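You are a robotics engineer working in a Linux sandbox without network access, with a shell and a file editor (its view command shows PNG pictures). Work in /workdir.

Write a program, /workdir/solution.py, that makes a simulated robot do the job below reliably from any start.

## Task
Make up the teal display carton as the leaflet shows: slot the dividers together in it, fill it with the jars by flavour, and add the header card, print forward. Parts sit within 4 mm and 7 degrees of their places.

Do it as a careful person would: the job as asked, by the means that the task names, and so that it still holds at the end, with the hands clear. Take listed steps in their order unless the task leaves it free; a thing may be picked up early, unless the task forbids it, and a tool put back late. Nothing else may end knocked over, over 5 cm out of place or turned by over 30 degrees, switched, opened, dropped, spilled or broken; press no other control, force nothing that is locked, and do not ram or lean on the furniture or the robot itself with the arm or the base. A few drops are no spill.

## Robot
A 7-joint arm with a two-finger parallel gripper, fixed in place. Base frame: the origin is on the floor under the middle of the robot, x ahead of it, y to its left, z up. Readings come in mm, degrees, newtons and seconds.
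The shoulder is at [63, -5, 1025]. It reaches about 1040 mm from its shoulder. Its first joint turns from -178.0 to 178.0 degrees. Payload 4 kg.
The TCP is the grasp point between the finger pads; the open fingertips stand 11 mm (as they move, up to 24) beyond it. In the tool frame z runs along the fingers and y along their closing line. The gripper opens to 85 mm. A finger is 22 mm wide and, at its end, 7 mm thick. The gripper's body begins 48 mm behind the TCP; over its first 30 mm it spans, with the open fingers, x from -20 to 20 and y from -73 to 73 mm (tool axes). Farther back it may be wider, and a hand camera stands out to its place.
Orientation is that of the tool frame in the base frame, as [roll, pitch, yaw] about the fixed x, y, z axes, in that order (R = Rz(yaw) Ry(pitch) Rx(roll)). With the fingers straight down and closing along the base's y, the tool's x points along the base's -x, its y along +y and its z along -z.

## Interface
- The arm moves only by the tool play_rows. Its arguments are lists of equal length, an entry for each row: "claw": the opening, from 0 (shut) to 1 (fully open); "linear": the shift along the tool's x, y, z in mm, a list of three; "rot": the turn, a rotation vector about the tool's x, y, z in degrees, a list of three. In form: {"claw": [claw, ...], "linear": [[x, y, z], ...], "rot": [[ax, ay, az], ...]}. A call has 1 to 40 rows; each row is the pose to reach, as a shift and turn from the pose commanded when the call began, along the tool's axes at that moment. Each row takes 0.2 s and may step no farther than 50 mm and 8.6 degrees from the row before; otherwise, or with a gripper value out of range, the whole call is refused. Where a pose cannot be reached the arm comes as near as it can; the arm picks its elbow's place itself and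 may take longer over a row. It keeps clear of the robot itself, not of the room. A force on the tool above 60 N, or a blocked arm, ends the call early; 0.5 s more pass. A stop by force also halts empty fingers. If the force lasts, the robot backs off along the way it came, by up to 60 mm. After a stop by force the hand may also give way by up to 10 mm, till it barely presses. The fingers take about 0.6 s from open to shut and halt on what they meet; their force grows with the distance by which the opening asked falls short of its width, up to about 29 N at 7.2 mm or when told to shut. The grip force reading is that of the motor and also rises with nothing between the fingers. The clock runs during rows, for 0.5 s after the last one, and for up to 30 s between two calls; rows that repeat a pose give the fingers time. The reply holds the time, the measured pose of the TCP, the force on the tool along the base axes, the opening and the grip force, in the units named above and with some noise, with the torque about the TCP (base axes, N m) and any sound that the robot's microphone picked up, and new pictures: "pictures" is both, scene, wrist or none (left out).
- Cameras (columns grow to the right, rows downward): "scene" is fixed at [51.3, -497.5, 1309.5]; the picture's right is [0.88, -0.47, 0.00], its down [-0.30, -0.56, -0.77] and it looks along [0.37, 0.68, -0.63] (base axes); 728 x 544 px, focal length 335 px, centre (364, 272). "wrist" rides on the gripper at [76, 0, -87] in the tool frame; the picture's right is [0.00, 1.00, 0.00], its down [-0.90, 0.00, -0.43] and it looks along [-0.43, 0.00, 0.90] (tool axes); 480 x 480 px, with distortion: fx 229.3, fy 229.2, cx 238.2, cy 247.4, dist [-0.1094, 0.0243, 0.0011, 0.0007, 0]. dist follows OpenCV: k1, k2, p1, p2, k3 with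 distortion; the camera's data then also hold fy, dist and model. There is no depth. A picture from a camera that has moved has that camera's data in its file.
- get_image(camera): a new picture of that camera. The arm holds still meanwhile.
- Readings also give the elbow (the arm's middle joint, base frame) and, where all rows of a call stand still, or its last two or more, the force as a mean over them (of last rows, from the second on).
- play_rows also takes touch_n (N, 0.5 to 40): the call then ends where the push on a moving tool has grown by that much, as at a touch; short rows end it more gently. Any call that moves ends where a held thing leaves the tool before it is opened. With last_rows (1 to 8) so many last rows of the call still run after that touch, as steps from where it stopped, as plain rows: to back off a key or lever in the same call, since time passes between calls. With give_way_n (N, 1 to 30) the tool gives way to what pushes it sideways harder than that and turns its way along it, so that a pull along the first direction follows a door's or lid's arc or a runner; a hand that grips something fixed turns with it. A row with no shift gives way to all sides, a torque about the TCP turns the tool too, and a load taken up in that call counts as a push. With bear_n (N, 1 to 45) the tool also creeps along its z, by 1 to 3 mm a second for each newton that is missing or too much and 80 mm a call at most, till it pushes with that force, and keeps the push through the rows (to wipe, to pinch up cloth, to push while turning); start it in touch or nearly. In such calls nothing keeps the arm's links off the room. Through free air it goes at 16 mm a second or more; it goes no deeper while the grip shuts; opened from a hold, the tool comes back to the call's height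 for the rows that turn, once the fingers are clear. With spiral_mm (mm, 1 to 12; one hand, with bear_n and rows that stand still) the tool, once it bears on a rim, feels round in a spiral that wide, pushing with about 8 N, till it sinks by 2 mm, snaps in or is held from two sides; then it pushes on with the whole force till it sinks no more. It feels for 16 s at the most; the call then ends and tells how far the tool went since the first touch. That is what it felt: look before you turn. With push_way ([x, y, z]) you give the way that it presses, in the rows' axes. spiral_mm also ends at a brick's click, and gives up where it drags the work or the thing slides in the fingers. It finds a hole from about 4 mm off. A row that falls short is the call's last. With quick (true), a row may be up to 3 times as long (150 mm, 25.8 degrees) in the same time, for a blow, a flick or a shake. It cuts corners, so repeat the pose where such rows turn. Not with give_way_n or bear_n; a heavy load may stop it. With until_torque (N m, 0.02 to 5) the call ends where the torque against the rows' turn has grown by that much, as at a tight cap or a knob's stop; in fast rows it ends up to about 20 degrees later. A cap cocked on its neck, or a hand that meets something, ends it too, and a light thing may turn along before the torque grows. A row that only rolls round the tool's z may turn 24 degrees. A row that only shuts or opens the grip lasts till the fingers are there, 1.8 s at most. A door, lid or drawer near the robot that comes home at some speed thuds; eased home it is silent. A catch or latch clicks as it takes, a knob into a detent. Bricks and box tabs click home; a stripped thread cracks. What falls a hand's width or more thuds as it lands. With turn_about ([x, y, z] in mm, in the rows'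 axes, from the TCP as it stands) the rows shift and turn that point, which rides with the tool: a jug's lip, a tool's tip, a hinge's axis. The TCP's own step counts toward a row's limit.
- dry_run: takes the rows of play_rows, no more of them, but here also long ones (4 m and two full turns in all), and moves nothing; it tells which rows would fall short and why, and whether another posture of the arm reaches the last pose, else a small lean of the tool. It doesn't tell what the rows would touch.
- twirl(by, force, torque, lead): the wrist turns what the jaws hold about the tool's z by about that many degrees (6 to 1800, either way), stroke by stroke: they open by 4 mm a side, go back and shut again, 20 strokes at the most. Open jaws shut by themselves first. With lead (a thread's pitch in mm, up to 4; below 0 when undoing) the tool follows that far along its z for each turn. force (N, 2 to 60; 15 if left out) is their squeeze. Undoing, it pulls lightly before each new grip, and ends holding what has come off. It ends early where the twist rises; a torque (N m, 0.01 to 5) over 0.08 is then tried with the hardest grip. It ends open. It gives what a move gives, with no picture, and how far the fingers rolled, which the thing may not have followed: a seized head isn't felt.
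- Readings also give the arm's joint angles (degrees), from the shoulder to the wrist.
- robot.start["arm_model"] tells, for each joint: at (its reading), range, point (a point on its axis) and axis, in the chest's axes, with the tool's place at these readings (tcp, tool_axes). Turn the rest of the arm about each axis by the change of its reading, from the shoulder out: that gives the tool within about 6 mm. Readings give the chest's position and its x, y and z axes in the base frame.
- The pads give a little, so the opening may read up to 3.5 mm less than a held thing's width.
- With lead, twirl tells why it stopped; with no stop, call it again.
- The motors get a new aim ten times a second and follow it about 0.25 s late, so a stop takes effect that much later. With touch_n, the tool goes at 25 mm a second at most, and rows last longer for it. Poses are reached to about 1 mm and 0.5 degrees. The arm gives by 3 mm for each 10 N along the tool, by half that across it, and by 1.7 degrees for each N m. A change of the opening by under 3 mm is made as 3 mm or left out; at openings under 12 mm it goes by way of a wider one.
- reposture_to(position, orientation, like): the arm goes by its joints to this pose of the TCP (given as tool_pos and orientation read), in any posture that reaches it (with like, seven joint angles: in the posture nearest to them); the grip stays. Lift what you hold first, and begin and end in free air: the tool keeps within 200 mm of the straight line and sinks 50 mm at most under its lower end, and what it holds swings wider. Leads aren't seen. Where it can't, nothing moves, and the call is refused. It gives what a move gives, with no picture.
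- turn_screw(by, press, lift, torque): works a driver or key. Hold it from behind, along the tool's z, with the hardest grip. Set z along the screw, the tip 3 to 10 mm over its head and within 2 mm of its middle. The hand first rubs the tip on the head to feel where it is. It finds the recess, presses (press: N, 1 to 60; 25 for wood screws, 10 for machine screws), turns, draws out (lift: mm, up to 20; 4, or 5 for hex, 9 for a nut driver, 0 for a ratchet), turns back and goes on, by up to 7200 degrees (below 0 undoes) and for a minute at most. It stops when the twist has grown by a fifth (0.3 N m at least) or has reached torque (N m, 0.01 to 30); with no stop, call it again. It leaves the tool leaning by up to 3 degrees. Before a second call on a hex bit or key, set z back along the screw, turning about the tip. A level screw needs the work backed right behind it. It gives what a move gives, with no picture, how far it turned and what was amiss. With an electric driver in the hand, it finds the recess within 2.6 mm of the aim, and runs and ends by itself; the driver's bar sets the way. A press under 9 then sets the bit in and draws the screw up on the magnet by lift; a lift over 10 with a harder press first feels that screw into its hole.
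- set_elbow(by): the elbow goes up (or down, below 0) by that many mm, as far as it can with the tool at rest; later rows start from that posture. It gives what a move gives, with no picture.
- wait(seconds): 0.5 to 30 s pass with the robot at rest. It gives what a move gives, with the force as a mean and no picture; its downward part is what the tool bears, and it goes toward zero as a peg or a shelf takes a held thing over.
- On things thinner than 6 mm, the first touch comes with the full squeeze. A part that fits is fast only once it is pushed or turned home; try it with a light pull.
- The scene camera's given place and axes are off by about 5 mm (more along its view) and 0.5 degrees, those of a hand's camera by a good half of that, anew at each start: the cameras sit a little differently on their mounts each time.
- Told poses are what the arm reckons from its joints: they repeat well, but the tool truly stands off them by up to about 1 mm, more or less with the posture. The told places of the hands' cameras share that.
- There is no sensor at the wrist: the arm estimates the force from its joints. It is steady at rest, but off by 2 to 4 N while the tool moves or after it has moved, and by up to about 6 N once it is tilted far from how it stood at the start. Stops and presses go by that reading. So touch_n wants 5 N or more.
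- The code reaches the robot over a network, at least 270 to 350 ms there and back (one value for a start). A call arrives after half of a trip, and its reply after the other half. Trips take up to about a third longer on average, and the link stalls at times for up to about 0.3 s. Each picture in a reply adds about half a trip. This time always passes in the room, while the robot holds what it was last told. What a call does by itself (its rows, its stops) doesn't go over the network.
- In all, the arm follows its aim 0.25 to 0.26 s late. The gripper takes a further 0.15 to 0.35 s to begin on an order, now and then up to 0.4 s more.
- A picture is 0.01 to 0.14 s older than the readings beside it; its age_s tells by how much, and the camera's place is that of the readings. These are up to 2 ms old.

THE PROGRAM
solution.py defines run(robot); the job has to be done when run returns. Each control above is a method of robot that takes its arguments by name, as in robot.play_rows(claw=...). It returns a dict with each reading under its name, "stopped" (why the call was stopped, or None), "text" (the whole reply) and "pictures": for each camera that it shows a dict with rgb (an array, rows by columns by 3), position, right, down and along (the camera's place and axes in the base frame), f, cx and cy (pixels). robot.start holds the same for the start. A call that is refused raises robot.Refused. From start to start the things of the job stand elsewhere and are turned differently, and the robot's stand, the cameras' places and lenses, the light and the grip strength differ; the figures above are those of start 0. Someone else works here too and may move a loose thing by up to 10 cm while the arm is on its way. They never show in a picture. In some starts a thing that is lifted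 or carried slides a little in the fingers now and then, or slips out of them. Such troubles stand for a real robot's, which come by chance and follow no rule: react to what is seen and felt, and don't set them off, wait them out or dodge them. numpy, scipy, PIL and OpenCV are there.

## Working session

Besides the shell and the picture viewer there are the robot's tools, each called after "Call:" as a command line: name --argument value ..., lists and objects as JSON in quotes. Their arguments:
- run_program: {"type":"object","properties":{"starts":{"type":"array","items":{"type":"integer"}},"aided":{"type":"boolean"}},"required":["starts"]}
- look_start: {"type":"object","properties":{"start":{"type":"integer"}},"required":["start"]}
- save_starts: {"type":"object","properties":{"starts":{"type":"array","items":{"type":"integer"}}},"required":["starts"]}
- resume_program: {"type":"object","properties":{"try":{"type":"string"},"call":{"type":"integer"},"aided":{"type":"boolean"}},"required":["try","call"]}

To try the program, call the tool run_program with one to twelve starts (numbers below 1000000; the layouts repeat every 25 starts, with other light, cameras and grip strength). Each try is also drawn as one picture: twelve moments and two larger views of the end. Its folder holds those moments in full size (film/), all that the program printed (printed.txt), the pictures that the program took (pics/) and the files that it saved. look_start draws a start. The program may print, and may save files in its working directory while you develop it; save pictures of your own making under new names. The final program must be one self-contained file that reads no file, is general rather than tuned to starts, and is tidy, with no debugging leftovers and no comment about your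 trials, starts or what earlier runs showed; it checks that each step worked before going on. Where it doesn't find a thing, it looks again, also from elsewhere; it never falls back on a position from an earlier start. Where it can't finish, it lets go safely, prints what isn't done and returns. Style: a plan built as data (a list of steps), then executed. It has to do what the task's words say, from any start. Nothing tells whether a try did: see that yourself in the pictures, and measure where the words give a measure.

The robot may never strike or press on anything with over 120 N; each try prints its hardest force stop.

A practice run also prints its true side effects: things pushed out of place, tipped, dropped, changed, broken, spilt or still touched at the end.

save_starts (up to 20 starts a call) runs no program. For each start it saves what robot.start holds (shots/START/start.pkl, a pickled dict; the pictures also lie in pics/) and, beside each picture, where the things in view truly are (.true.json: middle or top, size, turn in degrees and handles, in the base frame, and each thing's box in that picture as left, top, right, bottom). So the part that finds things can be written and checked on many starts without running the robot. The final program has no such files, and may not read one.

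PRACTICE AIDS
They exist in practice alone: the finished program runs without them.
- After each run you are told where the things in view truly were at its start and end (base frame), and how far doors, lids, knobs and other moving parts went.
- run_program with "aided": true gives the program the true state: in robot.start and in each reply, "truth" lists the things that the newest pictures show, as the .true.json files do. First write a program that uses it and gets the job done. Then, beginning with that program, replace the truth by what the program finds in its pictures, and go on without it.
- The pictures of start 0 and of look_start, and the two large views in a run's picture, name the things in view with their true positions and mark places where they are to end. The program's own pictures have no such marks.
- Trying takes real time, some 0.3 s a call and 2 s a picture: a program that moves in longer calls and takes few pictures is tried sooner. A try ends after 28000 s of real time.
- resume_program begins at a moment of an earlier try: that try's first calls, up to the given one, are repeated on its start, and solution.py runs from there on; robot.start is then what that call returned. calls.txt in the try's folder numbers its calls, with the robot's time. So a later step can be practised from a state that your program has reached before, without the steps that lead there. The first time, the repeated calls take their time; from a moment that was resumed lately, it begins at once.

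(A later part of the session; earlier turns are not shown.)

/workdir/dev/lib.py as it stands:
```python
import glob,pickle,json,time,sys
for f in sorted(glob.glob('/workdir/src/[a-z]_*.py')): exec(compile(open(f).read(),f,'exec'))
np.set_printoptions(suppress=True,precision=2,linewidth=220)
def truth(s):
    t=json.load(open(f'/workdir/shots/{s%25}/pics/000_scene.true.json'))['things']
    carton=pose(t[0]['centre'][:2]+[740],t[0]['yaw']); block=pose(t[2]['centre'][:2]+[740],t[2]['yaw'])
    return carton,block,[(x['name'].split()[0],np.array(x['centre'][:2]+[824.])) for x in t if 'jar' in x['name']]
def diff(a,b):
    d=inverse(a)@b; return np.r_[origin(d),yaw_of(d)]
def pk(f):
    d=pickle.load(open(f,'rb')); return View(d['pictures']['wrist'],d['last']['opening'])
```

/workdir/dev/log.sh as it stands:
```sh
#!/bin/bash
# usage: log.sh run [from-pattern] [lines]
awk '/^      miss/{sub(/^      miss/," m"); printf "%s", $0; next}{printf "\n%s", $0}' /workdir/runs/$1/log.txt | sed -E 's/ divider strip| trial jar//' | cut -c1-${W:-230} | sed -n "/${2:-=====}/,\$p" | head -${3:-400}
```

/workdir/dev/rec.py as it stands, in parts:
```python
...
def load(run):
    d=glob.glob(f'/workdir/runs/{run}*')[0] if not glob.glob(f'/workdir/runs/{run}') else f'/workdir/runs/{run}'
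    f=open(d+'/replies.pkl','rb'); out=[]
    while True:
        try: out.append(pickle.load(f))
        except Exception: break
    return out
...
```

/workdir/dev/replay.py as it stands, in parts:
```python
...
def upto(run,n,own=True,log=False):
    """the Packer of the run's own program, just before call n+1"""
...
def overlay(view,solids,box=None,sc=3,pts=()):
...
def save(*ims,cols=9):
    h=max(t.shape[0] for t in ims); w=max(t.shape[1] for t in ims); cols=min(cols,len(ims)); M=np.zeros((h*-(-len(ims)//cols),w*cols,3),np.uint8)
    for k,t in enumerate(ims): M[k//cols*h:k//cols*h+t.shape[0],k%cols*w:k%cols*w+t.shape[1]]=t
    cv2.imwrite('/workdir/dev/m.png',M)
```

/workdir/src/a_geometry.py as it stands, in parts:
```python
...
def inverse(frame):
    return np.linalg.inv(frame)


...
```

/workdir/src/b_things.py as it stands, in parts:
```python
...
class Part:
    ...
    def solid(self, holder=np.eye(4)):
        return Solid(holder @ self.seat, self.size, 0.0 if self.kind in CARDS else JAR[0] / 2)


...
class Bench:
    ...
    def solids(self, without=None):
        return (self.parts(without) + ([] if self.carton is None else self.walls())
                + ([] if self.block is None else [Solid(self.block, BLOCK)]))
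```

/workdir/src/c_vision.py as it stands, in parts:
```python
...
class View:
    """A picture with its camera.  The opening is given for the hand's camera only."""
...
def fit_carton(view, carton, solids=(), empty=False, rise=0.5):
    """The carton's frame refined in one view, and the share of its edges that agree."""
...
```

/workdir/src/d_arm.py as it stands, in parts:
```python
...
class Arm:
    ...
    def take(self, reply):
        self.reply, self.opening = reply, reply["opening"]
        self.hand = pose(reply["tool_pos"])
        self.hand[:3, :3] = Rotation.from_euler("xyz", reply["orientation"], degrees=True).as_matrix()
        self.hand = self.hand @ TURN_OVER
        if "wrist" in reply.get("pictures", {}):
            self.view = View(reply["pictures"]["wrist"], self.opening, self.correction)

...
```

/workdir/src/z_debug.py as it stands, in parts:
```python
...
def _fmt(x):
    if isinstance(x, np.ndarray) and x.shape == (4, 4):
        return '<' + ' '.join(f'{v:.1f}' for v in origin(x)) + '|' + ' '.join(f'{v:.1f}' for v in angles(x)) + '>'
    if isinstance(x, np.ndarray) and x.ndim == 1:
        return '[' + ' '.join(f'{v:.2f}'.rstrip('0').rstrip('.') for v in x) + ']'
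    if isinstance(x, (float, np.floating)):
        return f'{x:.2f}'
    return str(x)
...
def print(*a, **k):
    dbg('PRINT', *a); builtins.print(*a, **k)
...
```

```bash
cd /workdir; sed -i "s#s/ divider strip| trial jar//#s/ divider strip| trial jar//; s/: the force on the tool changed by as much as was ask[a-z]*//; '\"\${Q:-s/ q \\\\[[^]]*\\\\]//}\"'#" dev/log.sh; cat dev/log.sh | tail -1; dev/log.sh 012_start15 "grasp brown" 22; echo; dev/log.sh 012_start1 "grasp brown" 22; echo; Q=" " dev/log.sh 012_start5 "guava jar in the middle" 22; grep -h "short" runs/012_start{5,12}/log.txt | tr '\n' ' '
```

```text
awk '/^      miss/{sub(/^      miss/," m"); printf "%s", $0; next}{printf "\n%s", $0}' /workdir/runs/$1/log.txt | sed -E 's/ divider strip| trial jar//; s/: the force on the tool changed by as much as was ask[a-z]*//; '"${Q:-s/ q \[[^]]*\]//}"'' | cut -c1-${W:-230} | sed -n "/${2:-=====}/,\$p" | head -${3:-400}
grasp brown card 2.70
  #20 play_ 1  t65 [665 82.4 797.7] F [-1.4 -1.1 0.3] op 2.70  
      TRUE brown (665.0, 83.0, 771.0) -130.00 0 m [0.54 0.29 -0.19] [-0.2 0 -0.14]
  #21 play_ 3  t67 [664.7 82.1 826.3] F [-0.3 -1 -1.3] op 2.70  
      TRUE brown (665.0, 83.0, 800.0) -130.00 0
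      TRUE white (728.0, 30.0, 771.0) -130.00 0 m [0.01 0.27 0.45] [-0.16 0 -0.11]
  #22 play_ 18 P t71 [582.6 -185 857.8] F [-0.2 -0.9 -1] op 2.70  
      TRUE brown (583.0, -184.0, 831.0) -123.00 0 m [0 -0.62 -0] [0.1 0.1 0.24]
sight_carton <562.2 -171.2 740.3|-123.2 -0.0 0.0> moved <-0.0 0.5 0.4|-0.0 -0.0 0.0> 1.00
  #23 play_ 6 T t74 [583.8 -183.9 850.9] F [-1.5 -1.3 0] op 2.70  
      TRUE brown (584.0, -184.0, 824.0) -123.00 2 m [0.48 -0.57 0.15] [-0.1 -0.01 -0.12]
  #24 play_ 40 T t82 [584.7 -182.8 843.9] F [-1.4 -0.4 -1.3] op 2.70  
      TRUE brown (585.0, -182.0, 818.0) -123.00 2 m [0.67 -0.72 -0.62] [0.19 0.19 0.18]
  #25 play_ 40 T t92 [583.2 -185.5 843] F [-0.3 -0.9 1] op 2.70 stopped in row 40 
      TRUE display carton (562.0, -171.0, 767.0) -123.00 0
      TRUE brown (583.0, -185.0, 816.0) -123.00 2 m [-0.39 -0.94 5.2] [0.1 0.6 0.18]
slot_in short 47.20
  #26 get_image P
      TRUE brown (584.0, -184.0, 816.0) -123.00 2
  #27 play_ 2  t93 [583 -185.3 857.9] F [0.4 -1 -0.7] op 2.70  
      TRUE brown (583.0, -184.0, 832.0) -123.00 1 m [0.06 0.28 0.1] [-0 -0.7 0]
PRINT Could not slot in the back brown divider: the brown card did not go in

grasp brown card 2.90
  #19 play_ 1  t63 [749.1 72 798.7] F [-0.1 0.8 1.7] op 2.90   m [0.09 -0.66 0.56] [0.17 -0.1 -0.21]
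  #20 play_ 3  t65 [748.7 73.1 825.7] F [0.8 0.3 1.4] op 2.90  
      TRUE brown (748.0, 73.0, 798.0) -166.00 0 m [-0.17 0.64 -0.53] [0.05 0.42 -0.07]
  #21 play_ 22 P t70 [633.7 -217.9 859.4] F [0.9 1.7 0.5] op 2.90  
      TRUE brown (634.0, -218.0, 826.0) -143.00 2 m [0.05 -0.45 0.7] [0.02 0.1 0.2]
sight_carton <620.2 -197.3 740.2|-143.6 -0.0 0.0> moved <0.0 0.4 0.0|-0.0 -0.0 0.0> 1.00
  #22 play_ 6 T t72 [635 -217.1 852.2] F [1.4 0.6 1.2] op 2.90  
      TRUE brown (634.0, -218.0, 819.0) -144.00 0 m [0.43 -0.19 0.45] [-0.12 0.1 -0.19]
  #23 play_ 40 T t81 [635.9 -216.1 846] F [0.3 0.4 0.8] op 2.90  
      TRUE display carton (620.0, -197.0, 767.0) -143.00 0
      TRUE brown (635.0, -217.0, 812.0) -143.00 0 m [0.51 0.08 0.49] [-0.17 0.09 0.3]
  #24 play_ 40 T t90 [634.2 -217.7 839] F [0.6 1.2 1.1] op 2.90  
      TRUE brown (634.0, -218.0, 805.0) -144.00 2 m [0.24 -0.2 0.27] [-0.18 0.3 0.2]
  #25 get_image P
  #26 play_ 12 T t94 [634.3 -217.7 803] F [1.2 1.1 1.2] op 2.90 stopped in row 12 
      TRUE brown (634.0, -218.0, 770.0) -144.00 0 m [1.73 -0.26 9.16] [-0.07 0.1 0.2]
slot_in short 6.30
  #27 get_image P
  #28 play_ 6  t97 [633.6 -218 859.4] F [0.1 0.8 1.8] op 2.90  
      TRUE display carton (619.0, -198.0, 767.0) -144.00 0
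      TRUE brown (633.0, -218.0, 826.0) -144.00 0 m [-0.65 0.18 0.79] [0 0 0]

===== put the guava jar in the middle row
  #135 play_ 15 P t423 [606.9 70.1 870.1] F [-0.7 -1 0.2] op 70.40 q [23 37 26 94 -25 42 24]   m [-1.04 0.37 0.32] [0.1 0 0]
sight_jar guava [623.18 71.12 814.96] moved [-1.35 -1.71 -8.38] 0.92
  #136 play_ 17 T t428 [621.1 70.1 823.6] F [-0.4 0 0.9] op 70.40 q [21 42 23 94 -28 37 26]   m [-0.04 -0.64 0.49] [0.1 0 0]
  #137 play_ 2  t430 [620.8 70.3 823.5] F [-0.1 0.2 0.6] op 48.40 q [21 42 23 94 -28 38 26]   m [-0.31 -0.26 0.35] [0.08 -0 0]
grasp guava jar 48.40
  #138 play_ 15 P t432 [579.4 182.9 884.9] F [0.9 -2.9 -0.3] op 0.00 q [20 36 8 89 -18 49 58] stopped in row 8: the held thing left the tool; the commanded pose is  
      TRUE guava (558.0, 142.0, 782.0) -107.00 0 m [-104.68 84.68 -16.83] [-6.46 0.35 -29.88]
PRINT Could not put the guava jar in the middle row: the hand did not get where it should
  #139 play_ 9 P t435 [661.5 283.8 923.2] F [0.3 -1 0.3] op 0.00 q [20 52 0 49 -12 76 74]   m [0.08 0.26 0.06] [-0.29 -0.1 0.07]
PRINT Could not put the guava jar in the middle row: the guava part has slipped out of the fingers
  #140 play_ 11 P t439 [345.4 320.2 870.6] F [0 -0.8 -0.4] op 70.40 q [36 26 -7 112 -12 37 68]   m [0 0.06 0.61] [0.3 -0 -0]
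sight_jar guava [342.83 337.85 819.33] moved [0.3 1.02 -4.02] 0.83
  #141 play_ 17 T t443 [342.8 335.6 823.8] F [-0.5 -2.1 1.1] op 70.40 q [38 32 -6 113 -14 30 69]   m [0.01 0.42 0.69] [0.4 0.1 -0]
  #142 play_ 2  t445 [343.2 335.7 824.2] F [0.4 -1.9 0.4] op 48.80 q [38 32 -6 113 -14 30 69]  
      TRUE guava (343.0, 338.0, 782.0) 149.00 0 m [0.12 -0.08 0.94] [0.14 -0.02 0.1]
grasp guava jar 48.80
  #143 play_ 22 P t451 [661.6 283.2 923.4] F [0.9 -0.5 -2.3] op 48.80 q [20 52 -0 48 -12 76 74]  
      TRUE guava (662.0, 285.0, 882.0) 141.00 0 m [-0.46 0.17 0.38] [-0.09 -0.2 0.07]
sight_carton <623.2 327.7 739.2|-43.7 -0.0 0.0> moved <0.3 -0.3 -0.1|0.0 -0.0 0.0> 1.00
  #144 play_ 27 T t457 [661.4 283.2 827.8] F [0.3 -1.4 2.4] op 48.80 q [20 57 1 56 -13 64 77]  
      TRUE guava (662.0, 286.0, 786.0) 140.00 0 m [0.31 0.36 2.16] [0.01 -0.1 0.05]
slot_in short -0.70 slot_in short -0.20 slot_in short -0.20 slot_in short 0.40 slot_in short 1.80 jar short -1.73 jar short 0.27 jar short -0.13 jar short 0.17 jar short -0.03 jar short 0.67 jar short 0.85 jar short -0.00 slot_in short 0.20 slot_in short -0.20 slot_in short -0.20 slot_in short 0.05 slot_in short 0.00 jar short -0.42 jar short 0.28 jar short 0.08 jar short -0.22 jar short -0.32 jar short -0.42 jar short -0.62 jar short 0.18 jar short 0.48 slot_in short 0.10 
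```

View /workdir/runs/012_start12/film.png

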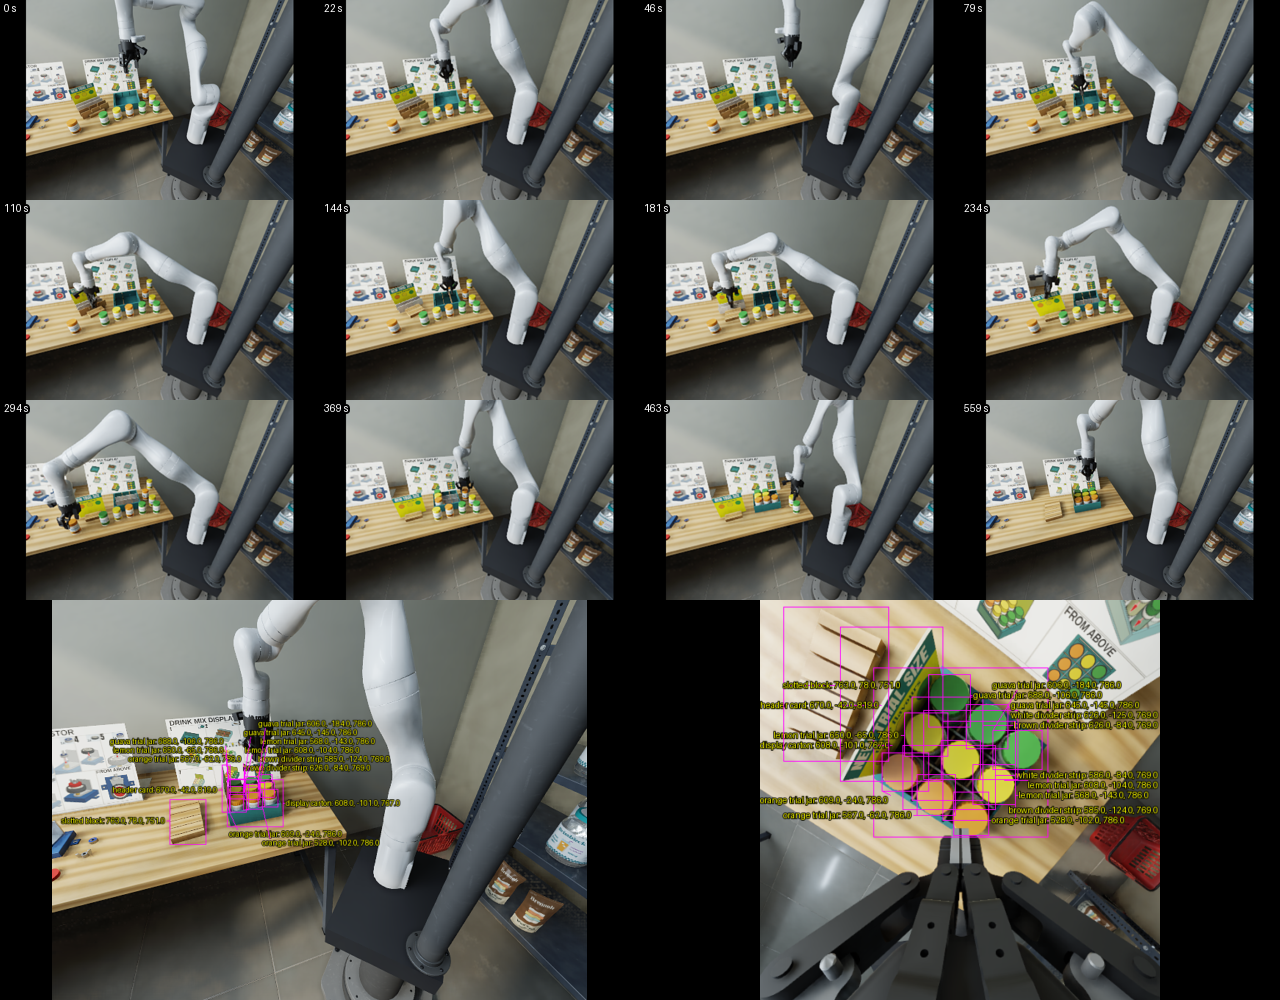

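```bash
cd /workdir; dev/log.sh 012_start15 "PRINT" 40 | grep -vE "get_im" | cut -c1-130;  cd dev; cat > t4.py <<'E'
from replay import *
run='012_start15'
p=upto(run,22); R=rec.load(run); c=p.bench.carton; ims=[]
for n in range(22,len(R)):
    if 'tool_pos' in R[n][2]: p.arm.take(rec.dec(R[n][2]))
    if not R[n][2]['pictures']: continue
    v=View(rec.dec(R[n][2])['pictures']['wrist'],3,p.arm.correction); h=p.held.solid(v.told@inverse(p.arm.mount))
    c,q=fit_carton(v,c,[h],True); print(n,lib._fmt(inverse(c)@h.frame))
p=upto('012_start5',135); ims.append(overlay(p.arm.view,p.bench.solids(),(160,170,320,350),4))
p=upto('012_start5',143); ims.append(overlay(p.arm.view,[p.held.solid(p.arm.hand)],(150,220,330,400),4))
save(*ims)
E
python3 t4.py
```

```text
PRINT Could not slot in the back brown divider: the brown card did not go in
  #28 play_ 4 P t95 [582.5 -184.1 856.8] F [0 -0.9 -0.3] op 2.70  
      TRUE brown (583.0, -183.0, 831.0) -123.00 1 m [0.7 0.41 -1] [-0.1 -0.4 -0.12]
sight_carton <561.9 -171.6 740.3|-122.9 -0.0 0.0> moved <0.5 0.0 0.4|0.3 -0.0 0.0> 1.00
  #29 play_ 6 T t97 [582.9 -184.2 851] F [-0.6 -0.2 0.1] op 2.70  
      TRUE brown (583.0, -184.0, 824.0) -123.00 3 m [0.14 0.04 0.23] [-0 -0.51 0]
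  #30 play_ 40 T t106 [583 -182.5 844.5] F [-1 -0.9 -1.7] op 2.70  
      TRUE display carton (562.0, -169.0, 767.0) -123.00 0
      TRUE brown (583.0, -182.0, 818.0) -123.00 3 m [0.38 0.88 -0.02] [-0 -0.01 0]
  #31 play_ 40 T t115 [583.3 -184.1 842.1] F [-0.7 0 6.2] op 2.70  
      TRUE display carton (562.0, -169.0, 767.0) -124.00 0
      TRUE brown (583.0, -184.0, 816.0) -123.00 2 m [1.24 -0.24 4.3] [0 0.6 -0.1]
slot_in short 46.30
  #33 play_ 2  t117 [582.3 -185 853] F [0.2 -0.7 -1.7] op 2.70  
      TRUE display carton (561.0, -169.0, 767.0) -123.00 0
      TRUE brown (583.0, -184.0, 826.0) -123.00 1 m [-1.25 0.35 -4.81] [0.1 -0.9 0.1]
PRINT Could not slot in the back brown divider: the brown card did not go in
  #34 play_ 8 P t119 [582 -184.7 857.8] F [0.4 -0.9 0.2] op 2.70  
      TRUE brown (582.0, -184.0, 831.0) -123.00 1 m [0.33 0.52 -0] [-0 0.2 0]
sight_carton <560.8 -170.3 740.3|-122.9 -0.0 0.0> moved <-0.5 -1.7 0.4|-0.0 -0.0 0.0> 1.00
  #35 play_ 6 T t122 [581.6 -183.4 850.9] F [-1.1 -0.7 0.1] op 2.70  
      TRUE brown (582.0, -183.0, 824.0) -123.00 4 m [-0.39 -0.11 0.11] [-0.3 0.09 -0.05]
  #36 play_ 40 T t130 [581.9 -182.2 844.8] F [-1.1 -0.9 -1.7] op 2.70  
      TRUE display carton (562.0, -168.0, 767.0) -123.00 0
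      TRUE brown (582.0, -182.0, 818.0) -123.00 3 m [-0.47 0.3 0.25] [-0.2 0.09 -0.05]
  #37 play_ 40 T t139 [581.8 -183.2 842.3] F [-0.4 -1.3 4.4] op 2.70  
      TRUE brown (582.0, -183.0, 816.0) -123.00 2 m [0.68 -0.16 4.5] [-0.1 0.6 0.05]
slot_in short 46.50
  #39 play_ 2  t141 [581.6 -184.3 854.1] F [0.2 -0.4 -1.7] op 2.70  
      TRUE display carton (561.0, -168.0, 767.0) -123.00 0
      TRUE brown (582.0, -183.0, 828.0) -123.00 1 m [-0.99 -0.42 -3.71] [0.2 -0.8 -0.1]
PRINT Could not slot in the back brown divider: the brown card did not go in
22 <1.1 24.6 65.6|0.3 0.3 -0.2>
26 <0.4 25.0 50.8|0.0 0.7 -0.1>
28 <-0.4 24.2 64.9|-0.4 -0.2 0.0>
32 <1.1 25.9 50.4|0.1 0.8 -0.1>
34 <1.6 25.7 65.7|0.0 0.4 -0.2>
38 <2.2 25.4 50.4|-0.0 0.8 -0.0>
Could not put the guava jar in the middle row: the hand did not get where it should
Could not put the guava jar in the middle row: the guava part has slipped out of the fingers
```

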